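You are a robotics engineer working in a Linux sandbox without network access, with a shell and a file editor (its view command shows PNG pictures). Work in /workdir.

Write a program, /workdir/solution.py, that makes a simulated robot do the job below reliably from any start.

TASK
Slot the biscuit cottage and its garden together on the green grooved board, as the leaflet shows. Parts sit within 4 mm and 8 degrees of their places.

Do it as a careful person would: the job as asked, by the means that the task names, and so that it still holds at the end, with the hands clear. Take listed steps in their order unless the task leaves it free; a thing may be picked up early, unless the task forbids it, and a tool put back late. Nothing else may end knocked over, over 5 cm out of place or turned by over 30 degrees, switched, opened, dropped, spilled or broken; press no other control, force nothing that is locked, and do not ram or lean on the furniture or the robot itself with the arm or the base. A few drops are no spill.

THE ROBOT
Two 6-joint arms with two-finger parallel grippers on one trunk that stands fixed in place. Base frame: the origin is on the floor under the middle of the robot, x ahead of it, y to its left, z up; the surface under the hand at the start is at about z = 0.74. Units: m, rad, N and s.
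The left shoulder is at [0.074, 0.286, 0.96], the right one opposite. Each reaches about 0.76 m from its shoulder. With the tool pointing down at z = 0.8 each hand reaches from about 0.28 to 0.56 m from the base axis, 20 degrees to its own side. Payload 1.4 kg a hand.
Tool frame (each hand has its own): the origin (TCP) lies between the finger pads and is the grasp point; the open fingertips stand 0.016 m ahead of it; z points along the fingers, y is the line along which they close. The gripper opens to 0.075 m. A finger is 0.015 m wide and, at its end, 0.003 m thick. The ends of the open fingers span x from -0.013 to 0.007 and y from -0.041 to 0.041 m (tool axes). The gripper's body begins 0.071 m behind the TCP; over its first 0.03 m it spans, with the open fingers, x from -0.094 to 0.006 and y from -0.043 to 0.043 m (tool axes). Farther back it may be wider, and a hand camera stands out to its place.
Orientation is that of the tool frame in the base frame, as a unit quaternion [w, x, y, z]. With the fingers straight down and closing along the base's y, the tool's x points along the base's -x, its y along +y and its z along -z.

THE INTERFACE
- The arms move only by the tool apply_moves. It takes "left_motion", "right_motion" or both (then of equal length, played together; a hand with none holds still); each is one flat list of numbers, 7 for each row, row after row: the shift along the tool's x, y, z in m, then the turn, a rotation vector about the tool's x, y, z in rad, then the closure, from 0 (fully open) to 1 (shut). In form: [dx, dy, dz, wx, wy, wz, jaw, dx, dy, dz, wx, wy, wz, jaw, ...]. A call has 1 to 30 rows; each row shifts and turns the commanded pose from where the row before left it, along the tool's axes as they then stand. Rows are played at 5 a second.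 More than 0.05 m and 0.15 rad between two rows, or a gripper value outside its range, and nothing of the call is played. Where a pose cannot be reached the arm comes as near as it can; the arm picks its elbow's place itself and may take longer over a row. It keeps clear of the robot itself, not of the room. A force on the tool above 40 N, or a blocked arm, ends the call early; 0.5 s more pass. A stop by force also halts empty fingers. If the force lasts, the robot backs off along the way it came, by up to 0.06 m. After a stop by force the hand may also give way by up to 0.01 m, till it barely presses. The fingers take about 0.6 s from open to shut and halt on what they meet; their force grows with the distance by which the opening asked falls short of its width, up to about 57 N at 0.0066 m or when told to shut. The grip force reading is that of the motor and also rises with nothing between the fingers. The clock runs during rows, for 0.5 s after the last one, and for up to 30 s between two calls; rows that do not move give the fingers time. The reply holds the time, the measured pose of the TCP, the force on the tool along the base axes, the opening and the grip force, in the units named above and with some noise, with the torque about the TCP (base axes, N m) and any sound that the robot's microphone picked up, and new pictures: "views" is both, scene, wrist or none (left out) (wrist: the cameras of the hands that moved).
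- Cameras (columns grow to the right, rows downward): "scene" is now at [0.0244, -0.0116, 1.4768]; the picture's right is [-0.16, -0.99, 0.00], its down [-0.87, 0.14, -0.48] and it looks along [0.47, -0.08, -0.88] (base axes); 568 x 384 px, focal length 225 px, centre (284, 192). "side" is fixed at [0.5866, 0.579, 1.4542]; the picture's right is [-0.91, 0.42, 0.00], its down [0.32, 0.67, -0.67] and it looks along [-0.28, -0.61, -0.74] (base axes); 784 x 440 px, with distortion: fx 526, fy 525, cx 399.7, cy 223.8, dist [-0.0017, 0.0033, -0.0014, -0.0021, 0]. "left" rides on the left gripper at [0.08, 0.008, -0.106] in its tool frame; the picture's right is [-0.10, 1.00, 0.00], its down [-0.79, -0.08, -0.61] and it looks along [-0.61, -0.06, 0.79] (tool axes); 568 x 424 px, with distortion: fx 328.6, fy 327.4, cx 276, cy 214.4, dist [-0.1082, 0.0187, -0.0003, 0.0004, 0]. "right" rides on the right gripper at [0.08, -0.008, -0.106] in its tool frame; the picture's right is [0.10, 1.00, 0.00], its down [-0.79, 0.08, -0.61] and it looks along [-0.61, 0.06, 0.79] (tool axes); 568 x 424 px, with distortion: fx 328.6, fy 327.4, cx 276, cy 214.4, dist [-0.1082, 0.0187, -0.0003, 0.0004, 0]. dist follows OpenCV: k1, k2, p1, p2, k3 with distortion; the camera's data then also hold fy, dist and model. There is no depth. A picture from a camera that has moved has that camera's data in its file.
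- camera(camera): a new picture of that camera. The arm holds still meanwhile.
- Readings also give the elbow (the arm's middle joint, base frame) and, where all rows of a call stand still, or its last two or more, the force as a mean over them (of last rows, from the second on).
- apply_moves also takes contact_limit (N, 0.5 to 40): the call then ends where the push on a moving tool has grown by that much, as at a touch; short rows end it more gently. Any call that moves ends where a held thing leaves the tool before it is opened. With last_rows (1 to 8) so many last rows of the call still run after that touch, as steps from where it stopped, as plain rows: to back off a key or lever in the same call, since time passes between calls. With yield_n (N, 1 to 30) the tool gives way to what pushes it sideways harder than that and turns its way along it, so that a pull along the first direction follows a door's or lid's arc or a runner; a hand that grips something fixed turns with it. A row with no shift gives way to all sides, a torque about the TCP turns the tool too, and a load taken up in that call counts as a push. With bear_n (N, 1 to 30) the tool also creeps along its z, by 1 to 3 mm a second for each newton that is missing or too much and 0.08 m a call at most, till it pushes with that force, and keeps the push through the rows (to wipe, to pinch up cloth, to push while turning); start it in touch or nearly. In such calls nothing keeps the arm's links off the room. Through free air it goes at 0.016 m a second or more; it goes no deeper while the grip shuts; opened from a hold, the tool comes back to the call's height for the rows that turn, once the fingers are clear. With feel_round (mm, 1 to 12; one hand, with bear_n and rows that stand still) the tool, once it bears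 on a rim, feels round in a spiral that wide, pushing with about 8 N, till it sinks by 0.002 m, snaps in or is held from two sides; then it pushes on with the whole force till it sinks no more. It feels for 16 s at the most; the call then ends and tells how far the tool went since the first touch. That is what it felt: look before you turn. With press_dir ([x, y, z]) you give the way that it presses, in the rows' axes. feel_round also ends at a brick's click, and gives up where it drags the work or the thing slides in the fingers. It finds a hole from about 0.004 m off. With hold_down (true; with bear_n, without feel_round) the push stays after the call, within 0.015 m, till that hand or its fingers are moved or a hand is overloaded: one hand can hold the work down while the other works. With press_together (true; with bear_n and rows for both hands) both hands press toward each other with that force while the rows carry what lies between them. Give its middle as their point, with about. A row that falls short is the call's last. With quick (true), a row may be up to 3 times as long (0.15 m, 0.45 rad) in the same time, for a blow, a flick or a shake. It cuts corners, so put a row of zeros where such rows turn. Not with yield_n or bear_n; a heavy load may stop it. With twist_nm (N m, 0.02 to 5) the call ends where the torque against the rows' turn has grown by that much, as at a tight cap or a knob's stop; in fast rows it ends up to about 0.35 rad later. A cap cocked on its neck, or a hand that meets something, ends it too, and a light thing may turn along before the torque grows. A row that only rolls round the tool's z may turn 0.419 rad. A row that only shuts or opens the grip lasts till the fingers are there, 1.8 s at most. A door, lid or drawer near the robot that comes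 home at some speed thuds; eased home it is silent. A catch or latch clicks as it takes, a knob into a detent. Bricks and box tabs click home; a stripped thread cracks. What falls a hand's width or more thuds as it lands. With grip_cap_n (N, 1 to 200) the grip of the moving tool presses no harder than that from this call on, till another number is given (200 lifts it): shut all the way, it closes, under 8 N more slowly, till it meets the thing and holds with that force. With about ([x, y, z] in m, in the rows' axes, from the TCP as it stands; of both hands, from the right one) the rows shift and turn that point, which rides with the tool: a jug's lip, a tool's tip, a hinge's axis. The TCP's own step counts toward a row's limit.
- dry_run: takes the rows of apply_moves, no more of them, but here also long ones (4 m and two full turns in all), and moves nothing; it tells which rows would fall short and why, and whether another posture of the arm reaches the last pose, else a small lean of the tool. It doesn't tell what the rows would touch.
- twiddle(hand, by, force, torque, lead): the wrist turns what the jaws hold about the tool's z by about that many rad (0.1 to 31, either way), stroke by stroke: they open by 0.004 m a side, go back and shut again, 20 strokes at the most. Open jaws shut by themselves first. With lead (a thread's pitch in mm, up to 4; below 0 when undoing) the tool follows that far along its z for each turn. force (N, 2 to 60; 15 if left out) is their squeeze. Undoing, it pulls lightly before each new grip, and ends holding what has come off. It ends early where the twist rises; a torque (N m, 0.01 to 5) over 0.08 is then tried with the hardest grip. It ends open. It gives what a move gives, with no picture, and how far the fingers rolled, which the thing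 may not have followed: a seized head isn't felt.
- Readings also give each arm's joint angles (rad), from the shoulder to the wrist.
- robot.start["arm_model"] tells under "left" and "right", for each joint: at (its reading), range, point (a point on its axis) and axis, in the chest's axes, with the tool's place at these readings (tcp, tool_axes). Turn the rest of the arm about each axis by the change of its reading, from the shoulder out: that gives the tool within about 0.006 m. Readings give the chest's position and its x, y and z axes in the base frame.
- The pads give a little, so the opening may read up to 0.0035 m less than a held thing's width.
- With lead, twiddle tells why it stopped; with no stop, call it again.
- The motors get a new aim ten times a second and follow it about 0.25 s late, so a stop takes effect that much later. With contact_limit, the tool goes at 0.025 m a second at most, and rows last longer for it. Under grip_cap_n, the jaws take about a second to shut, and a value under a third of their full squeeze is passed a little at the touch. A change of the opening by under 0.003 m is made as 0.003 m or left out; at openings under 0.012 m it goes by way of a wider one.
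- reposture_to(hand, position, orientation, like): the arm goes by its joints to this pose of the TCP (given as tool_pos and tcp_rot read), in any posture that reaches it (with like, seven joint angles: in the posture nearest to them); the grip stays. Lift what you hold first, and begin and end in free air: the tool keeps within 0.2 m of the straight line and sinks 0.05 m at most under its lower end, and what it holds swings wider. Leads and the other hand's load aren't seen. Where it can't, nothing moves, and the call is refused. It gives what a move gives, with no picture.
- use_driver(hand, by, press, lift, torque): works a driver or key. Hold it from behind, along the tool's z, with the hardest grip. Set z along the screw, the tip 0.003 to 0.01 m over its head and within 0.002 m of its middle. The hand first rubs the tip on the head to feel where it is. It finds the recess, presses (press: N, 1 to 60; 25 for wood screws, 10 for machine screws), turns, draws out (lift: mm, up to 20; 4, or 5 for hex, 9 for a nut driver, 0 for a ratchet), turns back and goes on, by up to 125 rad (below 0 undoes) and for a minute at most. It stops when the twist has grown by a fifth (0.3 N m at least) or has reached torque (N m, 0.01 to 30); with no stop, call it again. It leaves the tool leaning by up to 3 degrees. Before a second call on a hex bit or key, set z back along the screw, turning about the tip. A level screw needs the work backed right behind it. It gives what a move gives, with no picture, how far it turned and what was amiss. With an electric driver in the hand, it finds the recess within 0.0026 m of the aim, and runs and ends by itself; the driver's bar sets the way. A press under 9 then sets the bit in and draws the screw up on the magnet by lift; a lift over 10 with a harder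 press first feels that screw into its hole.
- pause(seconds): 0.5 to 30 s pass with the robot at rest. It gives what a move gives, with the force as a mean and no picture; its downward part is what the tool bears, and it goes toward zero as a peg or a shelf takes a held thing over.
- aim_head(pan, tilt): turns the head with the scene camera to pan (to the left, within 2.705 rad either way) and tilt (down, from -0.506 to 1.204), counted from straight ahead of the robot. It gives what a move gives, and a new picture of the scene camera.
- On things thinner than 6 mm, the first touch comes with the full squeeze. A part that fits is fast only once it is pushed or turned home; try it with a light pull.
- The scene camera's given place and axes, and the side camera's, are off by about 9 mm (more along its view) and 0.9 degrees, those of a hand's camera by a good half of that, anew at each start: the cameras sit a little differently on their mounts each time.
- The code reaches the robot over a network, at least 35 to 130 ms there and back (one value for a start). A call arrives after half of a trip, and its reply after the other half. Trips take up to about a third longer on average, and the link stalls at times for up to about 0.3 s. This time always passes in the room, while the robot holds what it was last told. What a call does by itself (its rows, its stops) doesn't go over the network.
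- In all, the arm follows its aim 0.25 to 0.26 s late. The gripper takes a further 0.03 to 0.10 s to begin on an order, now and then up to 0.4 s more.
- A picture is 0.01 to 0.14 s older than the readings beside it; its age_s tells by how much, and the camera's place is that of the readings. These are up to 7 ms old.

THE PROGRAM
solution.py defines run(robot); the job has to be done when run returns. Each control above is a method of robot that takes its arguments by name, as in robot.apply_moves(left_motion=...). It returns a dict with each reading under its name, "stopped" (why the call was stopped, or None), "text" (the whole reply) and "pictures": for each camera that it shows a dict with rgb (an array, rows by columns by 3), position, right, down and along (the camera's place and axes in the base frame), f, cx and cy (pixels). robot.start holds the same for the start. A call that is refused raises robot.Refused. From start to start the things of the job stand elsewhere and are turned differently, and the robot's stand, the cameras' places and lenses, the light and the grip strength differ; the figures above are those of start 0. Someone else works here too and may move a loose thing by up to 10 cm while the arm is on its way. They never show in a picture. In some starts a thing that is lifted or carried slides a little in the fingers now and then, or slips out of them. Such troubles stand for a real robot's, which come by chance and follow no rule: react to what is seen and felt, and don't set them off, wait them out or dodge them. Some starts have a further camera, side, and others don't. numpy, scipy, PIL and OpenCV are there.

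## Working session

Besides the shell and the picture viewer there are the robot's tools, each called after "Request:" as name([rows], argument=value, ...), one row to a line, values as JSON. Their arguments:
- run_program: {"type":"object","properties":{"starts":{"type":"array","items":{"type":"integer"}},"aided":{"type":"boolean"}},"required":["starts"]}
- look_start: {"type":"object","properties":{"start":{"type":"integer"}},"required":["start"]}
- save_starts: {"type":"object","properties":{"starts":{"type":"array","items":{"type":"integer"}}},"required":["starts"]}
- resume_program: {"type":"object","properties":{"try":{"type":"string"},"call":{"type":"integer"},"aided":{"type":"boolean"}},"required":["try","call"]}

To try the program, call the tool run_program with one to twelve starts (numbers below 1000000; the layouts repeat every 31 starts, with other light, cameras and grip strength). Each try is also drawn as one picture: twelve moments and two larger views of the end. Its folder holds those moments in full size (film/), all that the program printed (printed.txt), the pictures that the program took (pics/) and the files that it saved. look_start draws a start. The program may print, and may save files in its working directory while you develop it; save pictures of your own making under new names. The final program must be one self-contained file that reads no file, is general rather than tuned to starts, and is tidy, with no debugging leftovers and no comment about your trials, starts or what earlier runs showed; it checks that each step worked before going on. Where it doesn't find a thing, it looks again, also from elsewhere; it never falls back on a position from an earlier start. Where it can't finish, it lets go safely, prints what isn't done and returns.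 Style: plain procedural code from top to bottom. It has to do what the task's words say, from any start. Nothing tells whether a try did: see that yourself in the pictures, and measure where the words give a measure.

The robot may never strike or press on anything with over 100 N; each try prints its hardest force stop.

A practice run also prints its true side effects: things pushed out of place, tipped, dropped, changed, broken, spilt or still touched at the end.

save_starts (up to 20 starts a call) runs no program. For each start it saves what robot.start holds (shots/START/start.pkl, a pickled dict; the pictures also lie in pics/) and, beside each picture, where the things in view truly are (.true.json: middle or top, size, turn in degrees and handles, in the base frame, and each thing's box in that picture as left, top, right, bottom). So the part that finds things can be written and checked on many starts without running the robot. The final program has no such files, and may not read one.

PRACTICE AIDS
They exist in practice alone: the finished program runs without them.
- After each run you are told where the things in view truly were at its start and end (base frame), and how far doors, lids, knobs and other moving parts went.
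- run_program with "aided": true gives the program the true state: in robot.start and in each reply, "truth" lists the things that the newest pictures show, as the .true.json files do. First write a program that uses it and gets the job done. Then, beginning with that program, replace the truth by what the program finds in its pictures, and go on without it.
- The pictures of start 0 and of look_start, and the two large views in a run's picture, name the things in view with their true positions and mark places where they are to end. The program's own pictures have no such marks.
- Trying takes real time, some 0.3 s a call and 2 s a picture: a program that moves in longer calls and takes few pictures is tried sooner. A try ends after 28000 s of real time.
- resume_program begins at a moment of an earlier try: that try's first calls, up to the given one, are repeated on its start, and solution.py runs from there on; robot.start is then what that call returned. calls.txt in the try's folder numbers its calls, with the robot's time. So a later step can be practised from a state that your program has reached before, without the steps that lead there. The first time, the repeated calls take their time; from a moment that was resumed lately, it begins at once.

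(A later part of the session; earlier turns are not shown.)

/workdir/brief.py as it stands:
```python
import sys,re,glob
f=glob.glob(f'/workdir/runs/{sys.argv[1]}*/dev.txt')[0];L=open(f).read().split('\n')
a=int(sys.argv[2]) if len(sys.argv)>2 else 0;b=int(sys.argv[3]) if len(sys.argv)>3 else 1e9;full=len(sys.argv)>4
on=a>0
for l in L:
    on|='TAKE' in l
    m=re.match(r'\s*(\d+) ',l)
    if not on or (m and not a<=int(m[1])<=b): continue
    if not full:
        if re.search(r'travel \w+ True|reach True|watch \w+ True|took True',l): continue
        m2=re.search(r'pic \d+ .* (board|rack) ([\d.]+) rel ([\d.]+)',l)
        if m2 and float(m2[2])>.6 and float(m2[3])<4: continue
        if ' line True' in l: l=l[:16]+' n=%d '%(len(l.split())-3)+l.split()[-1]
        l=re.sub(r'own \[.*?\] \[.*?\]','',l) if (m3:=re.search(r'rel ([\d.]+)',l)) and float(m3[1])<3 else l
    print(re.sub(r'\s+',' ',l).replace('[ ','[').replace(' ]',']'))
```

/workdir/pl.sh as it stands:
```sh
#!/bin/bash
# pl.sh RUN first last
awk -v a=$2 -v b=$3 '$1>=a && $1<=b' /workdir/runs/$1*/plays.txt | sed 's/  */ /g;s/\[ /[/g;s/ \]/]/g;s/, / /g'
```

Request:
run_program(starts=[53,52,42,57,60,43,49,59], aided=true)

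```text
start 53: the program ran to its end; ended at 1044 s after 513 calls; force stops 0; side effects: none; picture: runs/035_start53/film.png
truly, at the start (base frame, m): grooved board middle [0.406, -0.025, 0.747], turned -88.0 degrees; wall biscuit middle [0.429, 0.283, 0.778], turned -93.0 degrees; wall biscuit middle [0.387, 0.286, 0.778], turned -93.0 degrees; gable biscuit middle [0.513, 0.278, 0.807], turned -93.0 degrees; gable biscuit middle [0.471, 0.281, 0.807], turned -93.0 degrees; cleft tree biscuit middle [0.46, -0.336, 0.784], turned -90.0 degrees; pointed tree biscuit middle [0.505, -0.244, 0.793], turned -90.0 degrees; frog biscuit middle [0.46, -0.244, 0.775], turned -90.0 degrees; toadstool biscuit middle [0.415, -0.336, 0.772], turned -90.0 degrees; fence biscuit middle [0.37, -0.336, 0.767], turned -90.0 degrees; fence biscuit middle [0.37, -0.244, 0.767], turned -90.0 degrees; fence biscuit middle [0.325, -0.336, 0.767], turned -90.0 degrees; fence biscuit middle [0.325, -0.244, 0.767], turned -90.0 degrees; gate biscuit middle [0.415, -0.244, 0.771], turned -90.0 degrees; roof biscuit middle [0.316, 0.272, 0.744], turned -87.0 degrees; roof biscuit middle [0.226, 0.192, 0.744], turned -77.0 degrees
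truly, at the end (base frame, m): grooved board middle [0.368, -0.029, 0.747], turned -88.0 degrees; wall biscuit middle [0.402, 0.053, 0.775], turned -178.0 degrees; wall biscuit middle [0.403, -0.019, 0.775], turned -178.0 degrees; gable biscuit middle [0.438, 0.017, 0.804], turned -88.0 degrees; gable biscuit middle [0.368, 0.015, 0.804], turned -88.0 degrees; cleft tree biscuit middle [0.426, -0.109, 0.781], turned -88.0 degrees; pointed tree biscuit middle [0.426, -0.109, 0.79], turned 2.0 degrees; frog biscuit middle [0.335, -0.092, 0.772], turned -88.0 degrees; toadstool biscuit middle [0.313, 0.055, 0.769], turned -88.0 degrees; fence biscuit middle [0.37, -0.336, 0.767], turned -90.0 degrees; fence biscuit middle [0.37, -0.244, 0.767], turned -90.0 degrees; fence biscuit middle [0.325, -0.336, 0.767], turned -90.0 degrees; fence biscuit middle [0.325, -0.244, 0.767], turned -90.0 degrees; gate biscuit middle [0.415, -0.244, 0.771], turned -90.0 degrees; roof biscuit middle [0.404, -0.022, 0.824], turned -178.0 degrees; roof biscuit middle [0.402, 0.054, 0.824], turned 2.0 degrees

start 52: the program ran to its end; ended at 1303 s after 604 calls; force stops 0; side effects: none; picture: runs/035_start52/film.png
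truly, at the start (base frame, m): grooved board middle [0.379, -0.068, 0.747], turned -95.0 degrees; wall biscuit middle [0.439, 0.207, 0.778], turned -89.0 degrees; wall biscuit middle [0.397, 0.207, 0.778], turned -89.0 degrees; gable biscuit middle [0.523, 0.209, 0.807], turned -89.0 degrees; gable biscuit middle [0.481, 0.208, 0.807], turned -89.0 degrees; cleft tree biscuit middle [0.385, -0.386, 0.784], turned -93.0 degrees; pointed tree biscuit middle [0.434, -0.297, 0.793], turned -93.0 degrees; frog biscuit middle [0.389, -0.295, 0.775], turned -93.0 degrees; toadstool biscuit middle [0.34, -0.384, 0.772], turned -93.0 degrees; fence biscuit middle [0.295, -0.382, 0.767], turned -93.0 degrees; fence biscuit middle [0.299, -0.29, 0.767], turned -93.0 degrees; fence biscuit middle [0.25, -0.38, 0.767], turned -93.0 degrees; fence biscuit middle [0.254, -0.288, 0.767], turned -93.0 degrees; gate biscuit middle [0.344, -0.292, 0.771], turned -93.0 degrees; roof biscuit middle [0.308, 0.2, 0.744], turned -87.0 degrees; roof biscuit middle [0.213, 0.204, 0.744], turned -86.0 degrees
truly, at the end (base frame, m): grooved board middle [0.348, -0.068, 0.747], turned -95.0 degrees; wall biscuit middle [0.391, 0.009, 0.775], turned 175.0 degrees; wall biscuit middle [0.385, -0.062, 0.775], turned 175.0 degrees; gable biscuit middle [0.353, -0.023, 0.804], turned -95.0 degrees; gable biscuit middle [0.423, -0.03, 0.804], turned -95.0 degrees; cleft tree biscuit middle [0.396, -0.154, 0.781], turned -95.0 degrees; pointed tree biscuit middle [0.396, -0.154, 0.79], turned -5.0 degrees; frog biscuit middle [0.308, -0.126, 0.772], turned -95.0 degrees; toadstool biscuit middle [0.304, 0.021, 0.769], turned -95.0 degrees; fence biscuit middle [0.263, 0.013, 0.764], turned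 -96.0 degrees; fence biscuit middle [0.25, -0.131, 0.764], turned -95.0 degrees; fence biscuit middle [0.296, -0.196, 0.764], turned -5.0 degrees; fence biscuit middle [0.321, 0.067, 0.764], turned -5.0 degrees; gate biscuit middle [0.257, -0.06, 0.768], turned 85.0 degrees; roof biscuit middle [0.385, -0.064, 0.824], turned 174.0 degrees; roof biscuit middle [0.392, 0.011, 0.824], turned 174.0 degrees

start 42: the program ran to its end; ended at 1232 s after 627 calls; force stops 0; side effects: none; picture: runs/035_start42/film.png
truly, at the start (base frame, m): grooved board middle [0.507, -0.049, 0.747], turned -96.0 degrees; wall biscuit middle [0.547, 0.207, 0.778], turned -84.0 degrees; wall biscuit middle [0.505, 0.203, 0.778], turned -84.0 degrees; gable biscuit middle [0.63, 0.216, 0.807], turned -84.0 degrees; gable biscuit middle [0.588, 0.212, 0.807], turned -84.0 degrees; cleft tree biscuit middle [0.538, -0.384, 0.784], turned -90.0 degrees; pointed tree biscuit middle [0.583, -0.292, 0.793], turned -90.0 degrees; frog biscuit middle [0.538, -0.292, 0.775], turned -90.0 degrees; toadstool biscuit middle [0.493, -0.384, 0.772], turned -90.0 degrees; fence biscuit middle [0.448, -0.383, 0.767], turned -90.0 degrees; fence biscuit middle [0.448, -0.291, 0.767], turned -90.0 degrees; fence biscuit middle [0.403, -0.383, 0.767], turned -90.0 degrees; fence biscuit middle [0.403, -0.291, 0.767], turned -90.0 degrees; gate biscuit middle [0.493, -0.292, 0.771], turned -90.0 degrees; roof biscuit middle [0.419, 0.197, 0.744], turned -75.0 degrees; roof biscuit middle [0.312, 0.12, 0.744], turned -78.0 degrees
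truly, at the end (base frame, m): grooved board middle [0.467, -0.044, 0.747], turned -97.0 degrees; wall biscuit middle [0.512, 0.032, 0.775], turned 173.0 degrees; wall biscuit middle [0.504, -0.039, 0.775], turned 173.0 degrees; gable biscuit middle [0.473, 0.0, 0.804], turned -97.0 degrees; gable biscuit middle [0.543, -0.008, 0.804], turned -97.0 degrees; cleft tree biscuit middle [0.512, -0.132, 0.781], turned -97.0 degrees; pointed tree biscuit middle [0.512, -0.132, 0.79], turned -7.0 degrees; frog biscuit middle [0.425, -0.102, 0.772], turned -97.0 degrees; toadstool biscuit middle [0.425, 0.046, 0.769], turned -97.0 degrees; fence biscuit middle [0.444, 0.091, 0.764], turned -7.0 degrees; fence biscuit middle [0.367, -0.105, 0.764], turned -97.0 degrees; fence biscuit middle [0.411, -0.171, 0.764], turned -7.0 degrees; fence biscuit middle [0.385, 0.038, 0.764], turned -97.0 degrees; gate biscuit middle [0.376, -0.034, 0.768], turned -97.0 degrees; roof biscuit middle [0.513, 0.034, 0.824], turned -7.0 degrees; roof biscuit middle [0.504, -0.042, 0.824], turned 173.0 degrees

start 57: the program ran to its end; ended at 868 s after 407 calls; force stops 0; side effects: none; picture: runs/035_start57/film.png
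truly, at the start (base frame, m): grooved board middle [0.408, 0.004, 0.747], turned -163.0 degrees; wall biscuit middle [0.492, 0.274, 0.778], turned -79.0 degrees; wall biscuit middle [0.451, 0.266, 0.778], turned -79.0 degrees; gable biscuit middle [0.574, 0.29, 0.807], turned -79.0 degrees; gable biscuit middle [0.533, 0.282, 0.807], turned -79.0 degrees; cleft tree biscuit middle [0.519, -0.347, 0.784], turned -90.0 degrees; pointed tree biscuit middle [0.563, -0.255, 0.793], turned -90.0 degrees; frog biscuit middle [0.518, -0.255, 0.775], turned -90.0 degrees; toadstool biscuit middle [0.474, -0.347, 0.772], turned -90.0 degrees; fence biscuit middle [0.429, -0.347, 0.767], turned -90.0 degrees; fence biscuit middle [0.428, -0.255, 0.767], turned -90.0 degrees; fence biscuit middle [0.384, -0.348, 0.767], turned -90.0 degrees; fence biscuit middle [0.383, -0.256, 0.767], turned -90.0 degrees; gate biscuit middle [0.473, -0.255, 0.771], turned -90.0 degrees; roof biscuit middle [0.365, 0.245, 0.744], turned -93.0 degrees; roof biscuit middle [0.286, 0.233, 0.744], turned -91.0 degrees
truly, at the end (base frame, m): grooved board middle [0.408, 0.004, 0.747], turned -163.0 degrees; wall biscuit middle [0.427, -0.027, 0.775], turned -73.0 degrees; wall biscuit middle [0.496, -0.005, 0.775], turned -73.0 degrees; gable biscuit middle [0.471, -0.05, 0.804], turned -162.0 degrees; gable biscuit middle [0.45, 0.017, 0.804], turned -163.0 degrees; cleft tree biscuit middle [0.347, -0.073, 0.781], turned -163.0 degrees; pointed tree biscuit middle [0.347, -0.073, 0.79], turned -72.0 degrees; frog biscuit middle [0.339, 0.019, 0.772], turned 17.0 degrees; toadstool biscuit middle [0.474, 0.08, 0.769], turned 17.0 degrees; fence biscuit middle [0.429, -0.347, 0.767],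 turned -90.0 degrees; fence biscuit middle [0.428, -0.255, 0.767], turned -90.0 degrees; fence biscuit middle [0.384, -0.347, 0.767], turned -90.0 degrees; fence biscuit middle [0.383, -0.255, 0.767], turned -90.0 degrees; gate biscuit middle [0.473, -0.255, 0.771], turned -90.0 degrees; roof biscuit middle [0.425, -0.028, 0.825], turned 107.0 degrees; roof biscuit middle [0.497, -0.005, 0.825], turned -73.0 degrees

start 60: the program ran to its end; ended at 803 s after 406 calls; force stops 0; side effects: none; picture: runs/035_start60/film.png
truly, at the start (base frame, m): grooved board middle [0.489, -0.004, 0.747], turned -89.0 degrees; wall biscuit middle [0.523, 0.281, 0.778], turned -92.0 degrees; wall biscuit middle [0.481, 0.283, 0.778], turned -92.0 degrees; gable biscuit middle [0.607, 0.279, 0.807], turned -92.0 degrees; gable biscuit middle [0.565, 0.28, 0.807], turned -92.0 degrees; cleft tree biscuit middle [0.571, -0.318, 0.784], turned -89.0 degrees; pointed tree biscuit middle [0.613, -0.225, 0.793], turned -89.0 degrees; frog biscuit middle [0.568, -0.226, 0.775], turned -89.0 degrees; toadstool biscuit middle [0.526, -0.319, 0.772], turned -89.0 degrees; fence biscuit middle [0.481, -0.32, 0.767], turned -89.0 degrees; fence biscuit middle [0.478, -0.228, 0.767], turned -89.0 degrees; fence biscuit middle [0.436, -0.321, 0.767], turned -89.0 degrees; fence biscuit middle [0.433, -0.229, 0.767], turned -89.0 degrees; gate biscuit middle [0.523, -0.227, 0.771], turned -89.0 degrees; roof biscuit middle [0.412, 0.262, 0.744], turned -87.0 degrees; roof biscuit middle [0.321, 0.136, 0.744], turned -79.0 degrees
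truly, at the end (base frame, m): grooved board middle [0.45, -0.005, 0.747], turned -90.0 degrees; wall biscuit middle [0.485, 0.076, 0.775], turned -180.0 degrees; wall biscuit middle [0.485, 0.004, 0.775], turned -180.0 degrees; gable biscuit middle [0.451, 0.039, 0.804], turned -90.0 degrees; gable biscuit middle [0.521, 0.04, 0.804], turned -90.0 degrees; cleft tree biscuit middle [0.505, -0.087, 0.781], turned -90.0 degrees; pointed tree biscuit middle [0.506, -0.087, 0.79], turned 0.0 degrees; frog biscuit middle [0.415, -0.067, 0.772], turned -90.0 degrees; toadstool biscuit middle [0.397, 0.079, 0.769], turned -90.0 degrees; fence biscuit middle [0.478, -0.32, 0.767], turned -89.0 degrees; fence biscuit middle [0.476, -0.228, 0.767], turned -89.0 degrees; fence biscuit middle [0.433, -0.321, 0.767], turned -89.0 degrees; fence biscuit middle [0.431, -0.23, 0.767], turned -89.0 degrees; gate biscuit middle [0.521, -0.227, 0.771], turned -89.0 degrees; roof biscuit middle [0.485, 0.078, 0.824], turned -180.0 degrees; roof biscuit middle [0.486, 0.002, 0.824], turned -180.0 degrees

start 43: the program ran to its end; ended at 692 s after 325 calls; force stops 0; side effects: none; picture: runs/035_start43/film.png
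truly, at the start (base frame, m): grooved board middle [0.383, -0.037, 0.747], turned -169.0 degrees; wall biscuit middle [0.478, 0.223, 0.778], turned -89.0 degrees; wall biscuit middle [0.436, 0.222, 0.778], turned -89.0 degrees; gable biscuit middle [0.562, 0.224, 0.807], turned -89.0 degrees; gable biscuit middle [0.52, 0.223, 0.807], turned -89.0 degrees; cleft tree biscuit middle [0.492, -0.357, 0.784], turned -85.0 degrees; pointed tree biscuit middle [0.529, -0.261, 0.793], turned -85.0 degrees; frog biscuit middle [0.484, -0.265, 0.775], turned -85.0 degrees; toadstool biscuit middle [0.448, -0.361, 0.772], turned -85.0 degrees; fence biscuit middle [0.403, -0.365, 0.767], turned -85.0 degrees; fence biscuit middle [0.394, -0.273, 0.767], turned -85.0 degrees; fence biscuit middle [0.358, -0.369, 0.767], turned -85.0 degrees; fence biscuit middle [0.35, -0.277, 0.767], turned -85.0 degrees; gate biscuit middle [0.439, -0.269, 0.771], turned -85.0 degrees; roof biscuit middle [0.359, 0.231, 0.744], turned -82.0 degrees; roof biscuit middle [0.256, 0.208, 0.744], turned -82.0 degrees
truly, at the end (base frame, m): grooved board middle [0.364, -0.105, 0.747], turned -168.0 degrees; wall biscuit middle [0.38, -0.138, 0.775], turned -78.0 degrees; wall biscuit middle [0.451, -0.122, 0.775], turned 102.0 degrees; gable biscuit middle [0.409, -0.096, 0.804], turned -168.0 degrees; gable biscuit middle [0.423, -0.165, 0.804], turned -168.0 degrees; cleft tree biscuit middle [0.296, -0.176, 0.781], turned -168.0 degrees; pointed tree biscuit middle [0.296, -0.175, 0.79], turned -78.0 degrees; frog biscuit middle [0.484, -0.265, 0.775], turned -85.0 degrees; toadstool biscuit middle [0.448, -0.361, 0.772], turned -85.0 degrees; fence biscuit middle [0.403, -0.365,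 0.767], turned -85.0 degrees; fence biscuit middle [0.394, -0.273, 0.767], turned -85.0 degrees; fence biscuit middle [0.358, -0.369, 0.767], turned -85.0 degrees; fence biscuit middle [0.35, -0.277, 0.767], turned -85.0 degrees; gate biscuit middle [0.439, -0.269, 0.771], turned -85.0 degrees; roof biscuit middle [0.453, -0.122, 0.824], turned 102.0 degrees; roof biscuit middle [0.519, -0.108, 0.753], turned -72.0 degrees

start 49: the program ran to its end; ended at 1037 s after 491 calls; force stops 0; side effects: none; picture: runs/035_start49/film.png
truly, at the start (base frame, m): grooved board middle [0.521, 0.039, 0.747], turned 4.0 degrees; wall biscuit middle [0.589, 0.27, 0.778], turned -92.0 degrees; wall biscuit middle [0.547, 0.272, 0.778], turned -92.0 degrees; gable biscuit middle [0.673, 0.268, 0.807], turned -92.0 degrees; gable biscuit middle [0.631, 0.269, 0.807], turned -92.0 degrees; cleft tree biscuit middle [0.62, -0.353, 0.784], turned -94.0 degrees; pointed tree biscuit middle [0.672, -0.265, 0.793], turned -94.0 degrees; frog biscuit middle [0.627, -0.261, 0.775], turned -94.0 degrees; toadstool biscuit middle [0.575, -0.35, 0.772], turned -94.0 degrees; fence biscuit middle [0.53, -0.346, 0.767], turned -94.0 degrees; fence biscuit middle [0.537, -0.254, 0.767], turned -94.0 degrees; fence biscuit middle [0.485, -0.343, 0.767], turned -94.0 degrees; fence biscuit middle [0.492, -0.251, 0.767], turned -94.0 degrees; gate biscuit middle [0.582, -0.258, 0.771], turned -94.0 degrees; roof biscuit middle [0.46, 0.281, 0.744], turned -81.0 degrees; roof biscuit middle [0.371, 0.241, 0.744], turned -97.0 degrees
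truly, at the end (base frame, m): grooved board middle [0.476, 0.037, 0.747], turned 4.0 degrees; wall biscuit middle [0.465, 0.071, 0.775], turned -85.0 degrees; wall biscuit middle [0.393, 0.065, 0.775], turned -86.0 degrees; gable biscuit middle [0.426, 0.103, 0.804], turned -176.0 degrees; gable biscuit middle [0.431, 0.033, 0.804], turned -176.0 degrees; cleft tree biscuit middle [0.554, 0.098, 0.781], turned -176.0 degrees; pointed tree biscuit middle [0.555, 0.098, 0.79], turned -86.0 degrees; frog biscuit middle [0.626, -0.261, 0.775], turned -94.0 degrees; toadstool biscuit middle [0.574, -0.35, 0.772], turned -94.0 degrees; fence biscuit middle [0.529, -0.346, 0.767], turned -94.0 degrees; fence biscuit middle [0.536, -0.254, 0.767], turned -94.0 degrees; fence biscuit middle [0.485, -0.343, 0.767], turned -94.0 degrees; fence biscuit middle [0.492, -0.251, 0.767], turned -94.0 degrees; gate biscuit middle [0.581, -0.258, 0.771], turned -94.0 degrees; roof biscuit middle [0.511, 0.074, 0.77], turned -79.0 degrees; roof biscuit middle [0.371, 0.241, 0.744], turned -97.0 degrees

start 59: the program ran to its end; ended at 1125 s after 554 calls; force stops 0; side effects: none; picture: runs/035_start59/film.png
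truly, at the start (base frame, m): grooved board middle [0.339, -0.108, 0.747], turned -94.0 degrees; wall biscuit middle [0.425, 0.177, 0.778], turned -86.0 degrees; wall biscuit middle [0.383, 0.174, 0.778], turned -86.0 degrees; gable biscuit middle [0.508, 0.183, 0.807], turned -86.0 degrees; gable biscuit middle [0.466, 0.18, 0.807], turned -86.0 degrees; cleft tree biscuit middle [0.463, -0.427, 0.784], turned -87.0 degrees; pointed tree biscuit middle [0.504, -0.333, 0.793], turned -87.0 degrees; frog biscuit middle [0.459, -0.336, 0.775], turned -87.0 degrees; toadstool biscuit middle [0.418, -0.43, 0.772], turned -87.0 degrees; fence biscuit middle [0.373, -0.432, 0.767], turned -87.0 degrees; fence biscuit middle [0.369, -0.34, 0.767], turned -87.0 degrees; fence biscuit middle [0.329, -0.434, 0.767], turned -87.0 degrees; fence biscuit middle [0.324, -0.342, 0.767], turned -87.0 degrees; gate biscuit middle [0.414, -0.338, 0.771], turned -87.0 degrees; roof biscuit middle [0.312, 0.141, 0.744], turned -92.0 degrees; roof biscuit middle [0.213, 0.148, 0.744], turned -88.0 degrees
truly, at the end (base frame, m): grooved board middle [0.339, -0.111, 0.747], turned -94.0 degrees; wall biscuit middle [0.381, -0.034, 0.775], turned 176.0 degrees; wall biscuit middle [0.375, -0.106, 0.775], turned 176.0 degrees; gable biscuit middle [0.413, -0.072, 0.804], turned -94.0 degrees; gable biscuit middle [0.343, -0.067, 0.804], turned -95.0 degrees; cleft tree biscuit middle [0.387, -0.198, 0.781], turned -94.0 degrees; pointed tree biscuit middle [0.387, -0.197, 0.79], turned -4.0 degrees; frog biscuit middle [0.3, -0.17, 0.772], turned -94.0 degrees; toadstool biscuit middle [0.293, -0.023, 0.769], turned 86.0 degrees; fence biscuit middle [0.242, -0.176, 0.764], turned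 -95.0 degrees; fence biscuit middle [0.254, -0.032, 0.764], turned -95.0 degrees; fence biscuit middle [0.288, -0.24, 0.764], turned -4.0 degrees; fence biscuit middle [0.31, 0.023, 0.764], turned -4.0 degrees; gate biscuit middle [0.248, -0.105, 0.768], turned 86.0 degrees; roof biscuit middle [0.375, -0.108, 0.825], turned 176.0 degrees; roof biscuit middle [0.381, -0.032, 0.825], turned -4.0 degrees
```

```bash
cd /workdir; cat > sm.sh <<'EOF'
#!/bin/bash
for d in /workdir/runs/$1_*; do echo "== $(basename $d)"; grep -E "END|worst|FAILED|SEEK|sought|survey False|RAKE|!!|set False|took False|Error" $d/dev.txt | sed 's/np.float64//g;s/  */ /g' | cut -c1-130 | head -${2:-14}; done
EOF
chmod +x sm.sh; ./sm.sh 035
```

```text
== 035_start42
 251 RAKE board [502. -39.6 740. ] [ -0. -0. -95.3] 42.0 call 96
1334 set False fence 3 misfit [19.6 0.2] pre 10.3/4.6/2 call 554 t 1090.8
1544 END t 1231.8 cpu 139 open {}
1544 worst (((1.1126453358983461), (0.3857559605481691)), 'roof 1')
== 035_start43
 58 SEEK board [379. -34. 740.] call 8
 75 sought True board [ 359. -101. 740.]
 642 SEEK roof 2 [ 447. -122. 821.] call 269
 657 sought True roof 2 [ 518. -106. 740.]
 772 FAILED roof
 783 END t 692.2 cpu 91 open {'roof': 1, 'toadstool': 1, 'frog': 1, 'gumdrop': 2, 'gate': 1, 'fence': 4}
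 783 worst (((365.64757168675845), (0.08165714104487663)), 'gumdrop 1')
== 035_start49
 126 RAKE board [512.6 36.8 740. ] [0. 0. 3.8] 42.0 call 39
 863 SEEK roof 1 [456. 68. 821.] call 396
1138 sought False roof 1 [400. 0. 0.]
1138 FAILED roof
1143 END t 1037.2 cpu 155 open {'roof': 2, 'toadstool': 1, 'frog': 1, 'gumdrop': 2, 'gate': 1, 'fence': 4}
1143 worst (((823.1494205299651), (91.24092463826699)), 'roof 1')
== 035_start52
 618 RAKE roof 2 [216.5 204.8 740. ] [ 0. 0. 94.5] 73.5 call 257
 897 !! call 366 apply_moves None ["left hand out of reach, approached as far as the arm can: row 20 (row 20: the arm would meet t
 897 took False 0.0358 0.0 call 366
 982 RAKE board [387.6 -67.2 740. ] [ -0.1 0.1 -94.3] 34.6 call 393
1167 !! call 459 apply_moves stopped in row 4 (right hand): the held thing left the tool; the commanded pose is now the measured o
1257 !! call 489 apply_moves stopped in row 3 (right hand): the held thing left the tool; the commanded pose is now the measured o
1587 END t 1302.8 cpu 163 open {}
1587 worst (((1.7406324251352605), (3.3490101157552674)), 'fence 4')
== 035_start53
 440 set False wall 2 misfit [23.5 1.4] pre 6.3/6.7/1 call 178 t 366.5
 791 RAKE roof 1 [208.5 186.6 740. ] [ -0. -0. 102.6] 81.5 call 343
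1251 RAKE board [388.9 -34.8 740. ] [ 0.1 0.1 -88.4] 42.0 call 501
1315 took False 0.075 0.1 call 513
1327 took False 0.075 0.1 call 513
1339 took False 0.075 0.1 call 513
1351 took False 0.075 0.1 call 513
1363 took False 0.075 0.1 call 513
1375 took False 0.075 0.1 call 513
1375 FAILED gumdrop
1375 END t 1043.8 cpu 214 open {'gumdrop': 1, 'gate': 1, 'fence': 4}
1375 worst (((447.45477215839725), (0.1363605998702058)), 'gumdrop 1')
== 035_start57
 57 SEEK board [404. -3. 740.] call 6
 74 sought True board [406. -3. 740.]
1042 FAILED gumdrop
1061 END t 867.7 cpu 118 open {'gumdrop': 1, 'gate': 1, 'fence': 4}
1061 worst (((397.8724284924657), (0.07034984296608761)), 'gumdrop 1')
== 035_start59
 576 RAKE roof 2 [221.5 144.7 740. ] [-0. -0. 91.] 68.5 call 255
 983 !! call 417 apply_moves stopped in row 3 (right hand): the held thing left the tool; the commanded pose is now the measured o
1060 !! call 444 apply_moves stopped in row 3 (right hand): the held thing left the tool; the commanded pose is now the measured o
1444 END t 1124.8 cpu 129 open {}
1444 worst (((0.9458694229973614), (0.16985439069034267)), 'gumdrop 1')
== 035_start60
 824 SEEK gumdrop 1 [ 348. -258. 740.] call 367
 834 sought True gumdrop 1 [ 293. -342. 740.]
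 834 took False 0.0357 0.0 call 371
 894 RAKE board [485.7 -2.3 740. ] [ 0. 0.1 -88.7] 42.0 call 395
 942 FAILED gumdrop
 952 END t 803.1 cpu 92 open {'gumdrop': 1, 'gate': 1, 'fence': 4}
 952 worst (((391.33752526303687), (0.09669980881149368)), 'gumdrop 2')
```

```bash
cd /workdir && for s in 43 49; do python3 brief.py 035_start$s | awk '/TAKE roof/{f=1} f' | cut -c1-200 | head -22; echo; done; for s in 42 52 53 57 59 60; do grep -A30 "TAKE roof" runs/035_start$s/dev.txt | grep -E "TAKE roof|lower" | grep -A1 "TAKE roof" | grep -v "^--" | sed 's/  */ /g' | cut -c1-130; done
```

```text
 556 TAKE roof 2 right edge-21 at [-5. 0. 17.] tilt -24 cost 2.8 to board [-80. 36.] call 226
 571 pic 49 right roof 2 0.92 rel 6.6 own [-0.5 -0. 0.] [0. -0. 0.] 
 580 squeezed 56.8 6.3
 595 pic 50 left roof 2 0.82 rel 2.6 TRUE-EST [-0.5 -2.5 3.6] tilt 80/10
 597 pic 51 right roof 2 0.87 rel 5.3 own [3.9 0.5 3.2] [-0.1 -1.3 0.2] TRUE-EST [-0.5 0.8 0.6] tilt 80/10
 600 line True n=4 16.5/0.7/-7
 606 lower True 16.5/0.7/-7 11.9/1.0/-6 6.4/1.4/-6 1.6/0.9/-6 1.1/0.4/-3
 608 pic 52 left roof 2 0.83 rel 1.7 TRUE-EST [-0.2 0.1 0.5] tilt 80/10
 613 pic 53 left board 0.59 rel 0.2 
 613 pic 53 left roof 2 0.14 rel 0.0 TRUE-EST [-68.6 -0.3 -71.4] tilt 97/34
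 621 pic 54 right board 0.52 rel 1.2 
 622 pic 54 right roof 2 0.09 rel 0.0 TRUE-EST [-68.6 -0.3 -71.4] tilt 97/34
 627 pic 55 left board 0.52 rel 1.6 
 627 pic 55 left roof 2 0.11 rel 0.0 TRUE-EST [-68.6 -0.3 -71.4] tilt 97/34
 639 pic 56 right board 0.5 rel 2.1 
 639 pic 56 right roof 2 0.09 rel 0.0 TRUE-EST [-68.6 -0.3 -71.4] tilt 97/34
 642 pic 57 left board 0.53 rel 0.9 
 642 pic 57 left roof 2 0.1 rel 0.0 TRUE-EST [-68.6 -0.3 -71.4] tilt 97/34
 642 SEEK roof 2 [447. -122. 821.] call 269
 651 sight roof 2 [(0.89, 525.0, -107.0), (0.74, 534.0, -105.0)]
 651 pic 58 scene roof 2 0.56 rel 4.5 own [2.6 3.1 -0.] [0. 0. 3.3] 
 657 pic 59 right roof 2 0.48 rel 4.4 own [0.2 3.3 0.] [-0. -0. 4.9] 

 773 TAKE roof 1 left edge-35 at [-9. 0. 17.] tilt -24 cost 3.2 to board [-10. 36.] call 358
 783 pic 69 left roof 1 0.97 rel 3.0 own [0.6 -0.6 -0.] [0. -0. -0.] 
 789 squeezed 56.2 12.2
 815 pic 70 right roof 1 0.88 rel 5.0 own [-0.7 -0.2 -1.9] [-0.1 0.9 0.4] TRUE-EST [0.7 -2.4 3.] tilt 80/10
 816 pic 71 left roof 1 0.96 rel 1.9 TRUE-EST [0.5 -0.1 0.5] tilt 80/10
 819 line True n=3 15.9/0.9/-0
 825 lower True 15.9/0.9/-0 6.6/2.5/-4 2.3/1.3/-3 1.4/0.7/0 0.4/2.9/2
 828 pic 72 right roof 1 0.87 rel 1.0 TRUE-EST [0.3 -1. 1.5] tilt 80/10
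 832 pic 73 right roof 1 0.14 rel 0.0 TRUE-EST [45.1 -1. -54.4] tilt 41/34
 839 pic 74 left board 0.58 rel 3.5 own [-0.2 0.7 0.] [0. 0. -0.1] 
 839 pic 74 left roof 1 0.16 rel 0.0 TRUE-EST [45.1 -1. -54.4] tilt 41/34
 844 pic 75 right roof 1 0.28 rel 0.0 TRUE-EST [45.1 -1. -54.4] tilt 41/34
 853 pic 76 left board 0.56 rel 1.7 
 853 pic 76 left roof 1 0.15 rel 0.0 TRUE-EST [45.1 -1. -54.4] tilt 41/34
 863 pic 77 right roof 1 0.17 rel 0.0 TRUE-EST [45.1 -1. -54.4] tilt 41/34
 863 SEEK roof 1 [456. 68. 821.] call 396
 867 sight roof 1 [(0.79, 528.0, 78.0), (0.66, 540.0, 63.0)]
 868 pic 78 scene roof 1 0.58 rel 4.2 own [-0.4 3.8 -0.] [-0. -0. -0.6] 
 873 pic 79 left roof 1 0.32 rel 0.0 
 885 pic 80 right roof 1 0.07 rel 0.0 
 885 pic 78 scene roof 1 0.08 rel 0.0 
 892 pic 81 left roof 1 0.1 rel 0.0 

 538 TAKE roof 2 right edge-14 at [-4. 0. 17.] tilt 0 cost 0.1 to board [-10. 36.] call 239
 590 lower True 17.9/0.8/3 11.7/1.4/2 8.5/1.5/4 2.0/0.7/2 -0.4/1.3/4
 598 TAKE roof 1 left edge-7 at [-2. 0. 16.] tilt 0 cost 0.0 to board [-80. 36.] call 269
 681 lower False 20.7/0.5/2 16.6/1.3/2 11.6/1.6/2 10.8/1.8/7 9.7/2.4/9 W 8.8/2.0/9 8.6/3.1/12 W 8.0/3.3/12 7.9/3.7/14
 559 TAKE roof 1 right edge-28 at [-7. 0. 17.] tilt 0 cost 0.4 to board [-10. 36.] call 226
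 609 lower True 17.4/0.5/-2 12.0/2.4/-3 8.3/2.0/-1 4.1/0.7/-1 -0.0/0.9/0
 640 TAKE roof 2 left edge+0 at [-0. 0. 16.] tilt 0 cost 0.0 to board [-80. 36.] call 268
 724 lower False 18.6/0.2/2 13.6/0.3/2 11.7/3.3/5 10.8/3.7/9 W 9.8/2.2/8 9.3/2.6/12 W 8.4/2.0/11 8.0/2.6/12
 721 TAKE roof 2 right edge-42 at [-10. 0. 16.] tilt 0 cost 1.0 to board [-10. 36.] call 309
 781 lower True 18.6/0.7/-2 14.2/0.8/-1 10.8/1.4/1 6.5/1.9/1 0.5/1.6/0
 818 TAKE roof 1 left edge+0 at [-0. 0. 16.] tilt 0 cost 0.0 to board [-80. 36.] call 355
 898 lower False 17.3/0.9/1 13.3/3.1/2 12.2/2.8/6 10.9/2.8/9 W 9.5/1.6/8 9.0/1.9/11 W 7.4/2.3/9 6.9/2.9/11
 563 TAKE roof 1 left edge-49 at [ 3. 0. 15.] tilt -9 cost 2.8 to board [-80. 36.] call 225
 615 lower True 15.3/0.8/-6 11.4/1.0/-5 6.6/0.9/-5 3.0/1.1/-3 0.3/0.7/-1
 622 TAKE roof 2 left edge-14 at [-4. 0. 17.] tilt 0 cost 0.1 to board [-10. 36.] call 251
 681 lower True 16.8/0.7/1 13.5/1.7/3 9.4/1.3/3 2.6/1.1/2 0.6/1.3/4
 518 TAKE roof 1 right edge-14 at [-4. 0. 17.] tilt 0 cost 0.1 to board [-10. 36.] call 227
 568 lower True 17.7/0.6/0 13.7/1.1/1 9.3/1.1/2 2.8/0.9/0 -0.6/1.2/2
 591 TAKE roof 2 left edge+0 at [-0. 0. 16.] tilt 0 cost 0.0 to board [-80. 36.] call 264
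 663 lower False 17.3/0.7/-1 14.2/1.4/1 11.9/2.0/4 11.3/2.5/8 W 10.1/3.1/7 8.9/2.9/10 W 7.7/4.5/9 7.4/4.2/10
 584 TAKE roof 1 right edge-14 at [-4. 0. 17.] tilt 0 cost 0.1 to board [-10. 36.] call 255
 632 lower True 15.0/0.8/-2 10.7/0.8/-1 9.4/2.7/3 5.4/0.9/4 0.1/0.8/4
 643 TAKE roof 2 left edge-7 at [-2. 0. 16.] tilt 0 cost 0.0 to board [-80. 36.] call 284
 694 lower True 16.0/0.6/-2 13.5/2.1/1 10.1/1.5/2 5.3/0.7/3 0.8/0.6/3
```

```bash
cd /workdir && for s in 42 52 53 59; do python3 brief.py 035_start$s | awk '/TAKE roof . left/{f=1} /TAKE toad/{f=0} f' | grep -vE "squeezed|TAKE" | cut -c1-170 ; echo; done; ./pl.sh 035_start42 283 296 | cut -d' ' -f1,2,5-15,30-34
```

```text
 601 pic 56 left roof 1 0.93 rel 1.8 
 631 pic 57 right roof 1 0.85 rel 2.9 TRUE-EST [1.3 -1.3 0.9] tilt 57/33
 632 pic 58 left roof 1 0.83 rel 1.3 TRUE-EST [0.7 -1. 0.3] tilt 57/33
 633 line True n=2 20.7/0.5/2
 681 lower False 20.7/0.5/2 16.6/1.3/2 11.6/1.6/2 10.8/1.8/7 9.7/2.4/9 W 8.8/2.0/9 8.6/3.1/12 W 8.0/3.3/12 7.9/3.7/14
 695 pic 59 right roof 1 0.81 rel 2.2 TRUE-EST [2.4 -0.1 0.7] tilt 56/34
 697 pic 60 left roof 1 0.84 rel 0.3 TRUE-EST [0.9 -0.5 0.3] tilt 56/34
 700 line True n=4 20.1/0.8/-3
 711 lower True 20.1/0.8/-3 17.7/3.2/-1 15.5/3.8/2 10.5/0.2/2 7.3/1.3/4 1.7/0.5/3 -2.0/0.8/3
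 714 pic 61 right roof 1 0.62 rel 1.8 TRUE-EST [0.7 -0.3 1.] tilt 55/34
 719 pic 62 right roof 1 0.69 rel 0.7 TRUE-EST [-0.2 0.1 -0.5] tilt 55/34
 719 set True roof 1 misfit [0.7 0.2] pre 0.4/1.9/1 call 312 t 617.8

 645 pic 56 left roof 2 0.95 rel 1.1 
 672 pic 57 right roof 2 0.94 rel 1.1 TRUE-EST [0.7 -0.8 0.5] tilt 123/33
 673 pic 58 left roof 2 0.84 rel 0.9 TRUE-EST [0.5 -1. 0.5] tilt 123/33
 676 line True n=3 18.6/0.2/2
 724 lower False 18.6/0.2/2 13.6/0.3/2 11.7/3.3/5 10.8/3.7/9 W 9.8/2.2/8 9.3/2.6/12 W 8.4/2.0/11 8.0/2.6/12
 739 pic 59 right roof 2 0.81 rel 1.2 TRUE-EST [-0.8 -2.7 2.6] tilt 124/34
 741 pic 60 left roof 2 0.74 rel 0.4 TRUE-EST [-1.1 -2. 2.1] tilt 124/34
 747 line True n=6 20.5/0.7/2
 755 lower True 20.5/0.7/2 16.5/1.2/3 11.8/0.7/3 6.9/1.5/3 1.0/1.8/2
 759 pic 61 right roof 2 0.81 rel 1.8 TRUE-EST [-1.6 -1.5 2.1] tilt 125/35
 764 pic 62 right roof 2 0.8 rel 0.6 TRUE-EST [-0.5 0. -0.3] tilt 125/35
 764 set True roof 2 misfit [0.6 1.3] pre 1.2/2.0/-0 call 313 t 621.2

 822 pic 66 left roof 1 0.92 rel 2.6 
 850 pic 67 right roof 1 0.91 rel 1.7 TRUE-EST [1.1 -1.1 1.] tilt 56/34
 851 pic 68 left roof 1 0.83 rel 0.8 TRUE-EST [0.8 -1.3 0.9] tilt 56/34
 856 line True n=4 17.3/0.9/1
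 898 lower False 17.3/0.9/1 13.3/3.1/2 12.2/2.8/6 10.9/2.8/9 W 9.5/1.6/8 9.0/1.9/11 W 7.4/2.3/9 6.9/2.9/11
 911 pic 69 right roof 1 0.8 rel 2.6 TRUE-EST [1.7 -3.4 3.] tilt 56/34
 913 pic 70 left board 0.58 rel 3.4 own [0.3 0.2 -0.] [-0. 0. 0.2] 
 913 pic 70 left roof 1 0.52 rel 0.3 TRUE-EST [0.9 -1.4 2.2] tilt 56/34
 921 line True n=9 17.2/0.6/0
 931 lower True 17.2/0.6/0 13.9/1.1/2 9.8/0.5/3 3.7/1.1/2 -1.3/1.3/2
 933 pic 71 right roof 1 0.81 rel 1.7 TRUE-EST [0.4 -2.6 2.5] tilt 56/34
 937 pic 72 right roof 1 0.89 rel 0.8 TRUE-EST [0.1 -1.6 1.] tilt 55/35
 937 set True roof 1 misfit [0.7 1.] pre -0.3/1.5/0 call 400 t 754.4

 595 pic 56 left roof 2 0.92 rel 0.6 
 620 pic 57 right roof 2 0.8 rel 3.2 own [-0.2 0.1 -1.7] [0.4 -0.8 -0.1] TRUE-EST [3.2 -0.7 0.2] tilt 57/33
 621 pic 58 left roof 2 0.85 rel 1.4 TRUE-EST [1.4 -0. -0.3] tilt 57/33
 623 line True n=3 17.3/0.7/-1
 663 lower False 17.3/0.7/-1 14.2/1.4/1 11.9/2.0/4 11.3/2.5/8 W 10.1/3.1/7 8.9/2.9/10 W 7.7/4.5/9 7.4/4.2/10
 678 pic 59 right roof 2 0.88 rel 2.2 TRUE-EST [1.1 -1.8 3.4] tilt 55/34
 679 pic 60 left roof 2 0.87 rel 0.3 TRUE-EST [0.9 -0.9 2.1] tilt 55/34
 682 line True n=4 20.5/0.8/-2
 693 lower True 20.5/0.8/-2 17.0/2.1/-0 12.3/1.1/0 7.3/0.8/0 2.4/1.1/0 -1.1/1.9/1
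 696 pic 61 right roof 2 0.85 rel 2.2 TRUE-EST [0.9 -1.3 2.5] tilt 56/34
 701 pic 62 right roof 2 0.9 rel 0.8 TRUE-EST [0.9 0.2 -0.3] tilt 55/35
 701 set True roof 2 misfit [0.7 1.3] pre -1.5/2.6/-1 call 306 t 576.6

284 l pos [509.5 52. 858.5] lead [0.2 -3. 0.2] [-0.9 0.2 0.1] F [-2.5 1.1 -0.3] 56.8
285 l pos [510.5 49.5 855.2] lead [-0.8 -3.6 -0.3] [-1. 0.1 -0.] F [-1.7 0.9 0.5] 56.8
286 l pos [509.9 46.7 850.9] lead [-1.7 -4. 0.2] [-0.9 -0. -0.2] F [0.6 0.4 0.0] 56.8
287 l pos [510.4 45.3 850.9] lead [-3.6 -6. -3.5] [-0.5 0.1 -0.4] F [3.7 0.5 2.7] 56.8
288 l pos [510.9 44.8 849.9] lead [-5. -6.3 -6.7] [0.1 0.5 -0.7] F [4.5 0.3 2.4] 56.8
289 l pos [510.2 44.3 849.3] lead [-4.3 -5.8 -6.1] [0.3 0.9 -0.8] F [-3.0 2.9 0.8] 56.8
290 l pos [511.6 44. 849.1] lead [-6.4 -6.3 -10.1] [0.6 1.1 -0.9] F [-3.6 1.8 1.8] 56.8
291 l pos [511.7 43.7 848.6] lead [-6.5 -6. -9.6] [0.6 1.1 -0.8] F [-3.8 2.1 2.3] 56.8
292 l pos [512.1 43.6 848.4] lead [-7.6 -5.8 -12.5] [0.7 1.4 -0.6] F [-3.8 2.7 3.6] 56.8
293 l pos [514.1 46.5 849.7] lead [-2. -2.9 -1.3] [-0.1 0.2 -0.3] F [9.8 -2.5 1.2] 56.8
294 l pos [511. 52.5 851.7] lead [2.1 -0.9 8.4] [-0.6 -0.8 -0.1] F [2.2 -0.2 -1.5] 56.8
295 l pos [515.1 54.4 862.1] lead [1.9 -0.9 7.7] [-0.8 -0.7 -0.1] F [0.2 0.1 -0.6] 56.8
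296 r pos [516.6 -66.1 903.2] lead [-1.7 -0.3 -3.6] [0. 0. 0.3] F [-0.5 -0.5 1.7] 74.8
```

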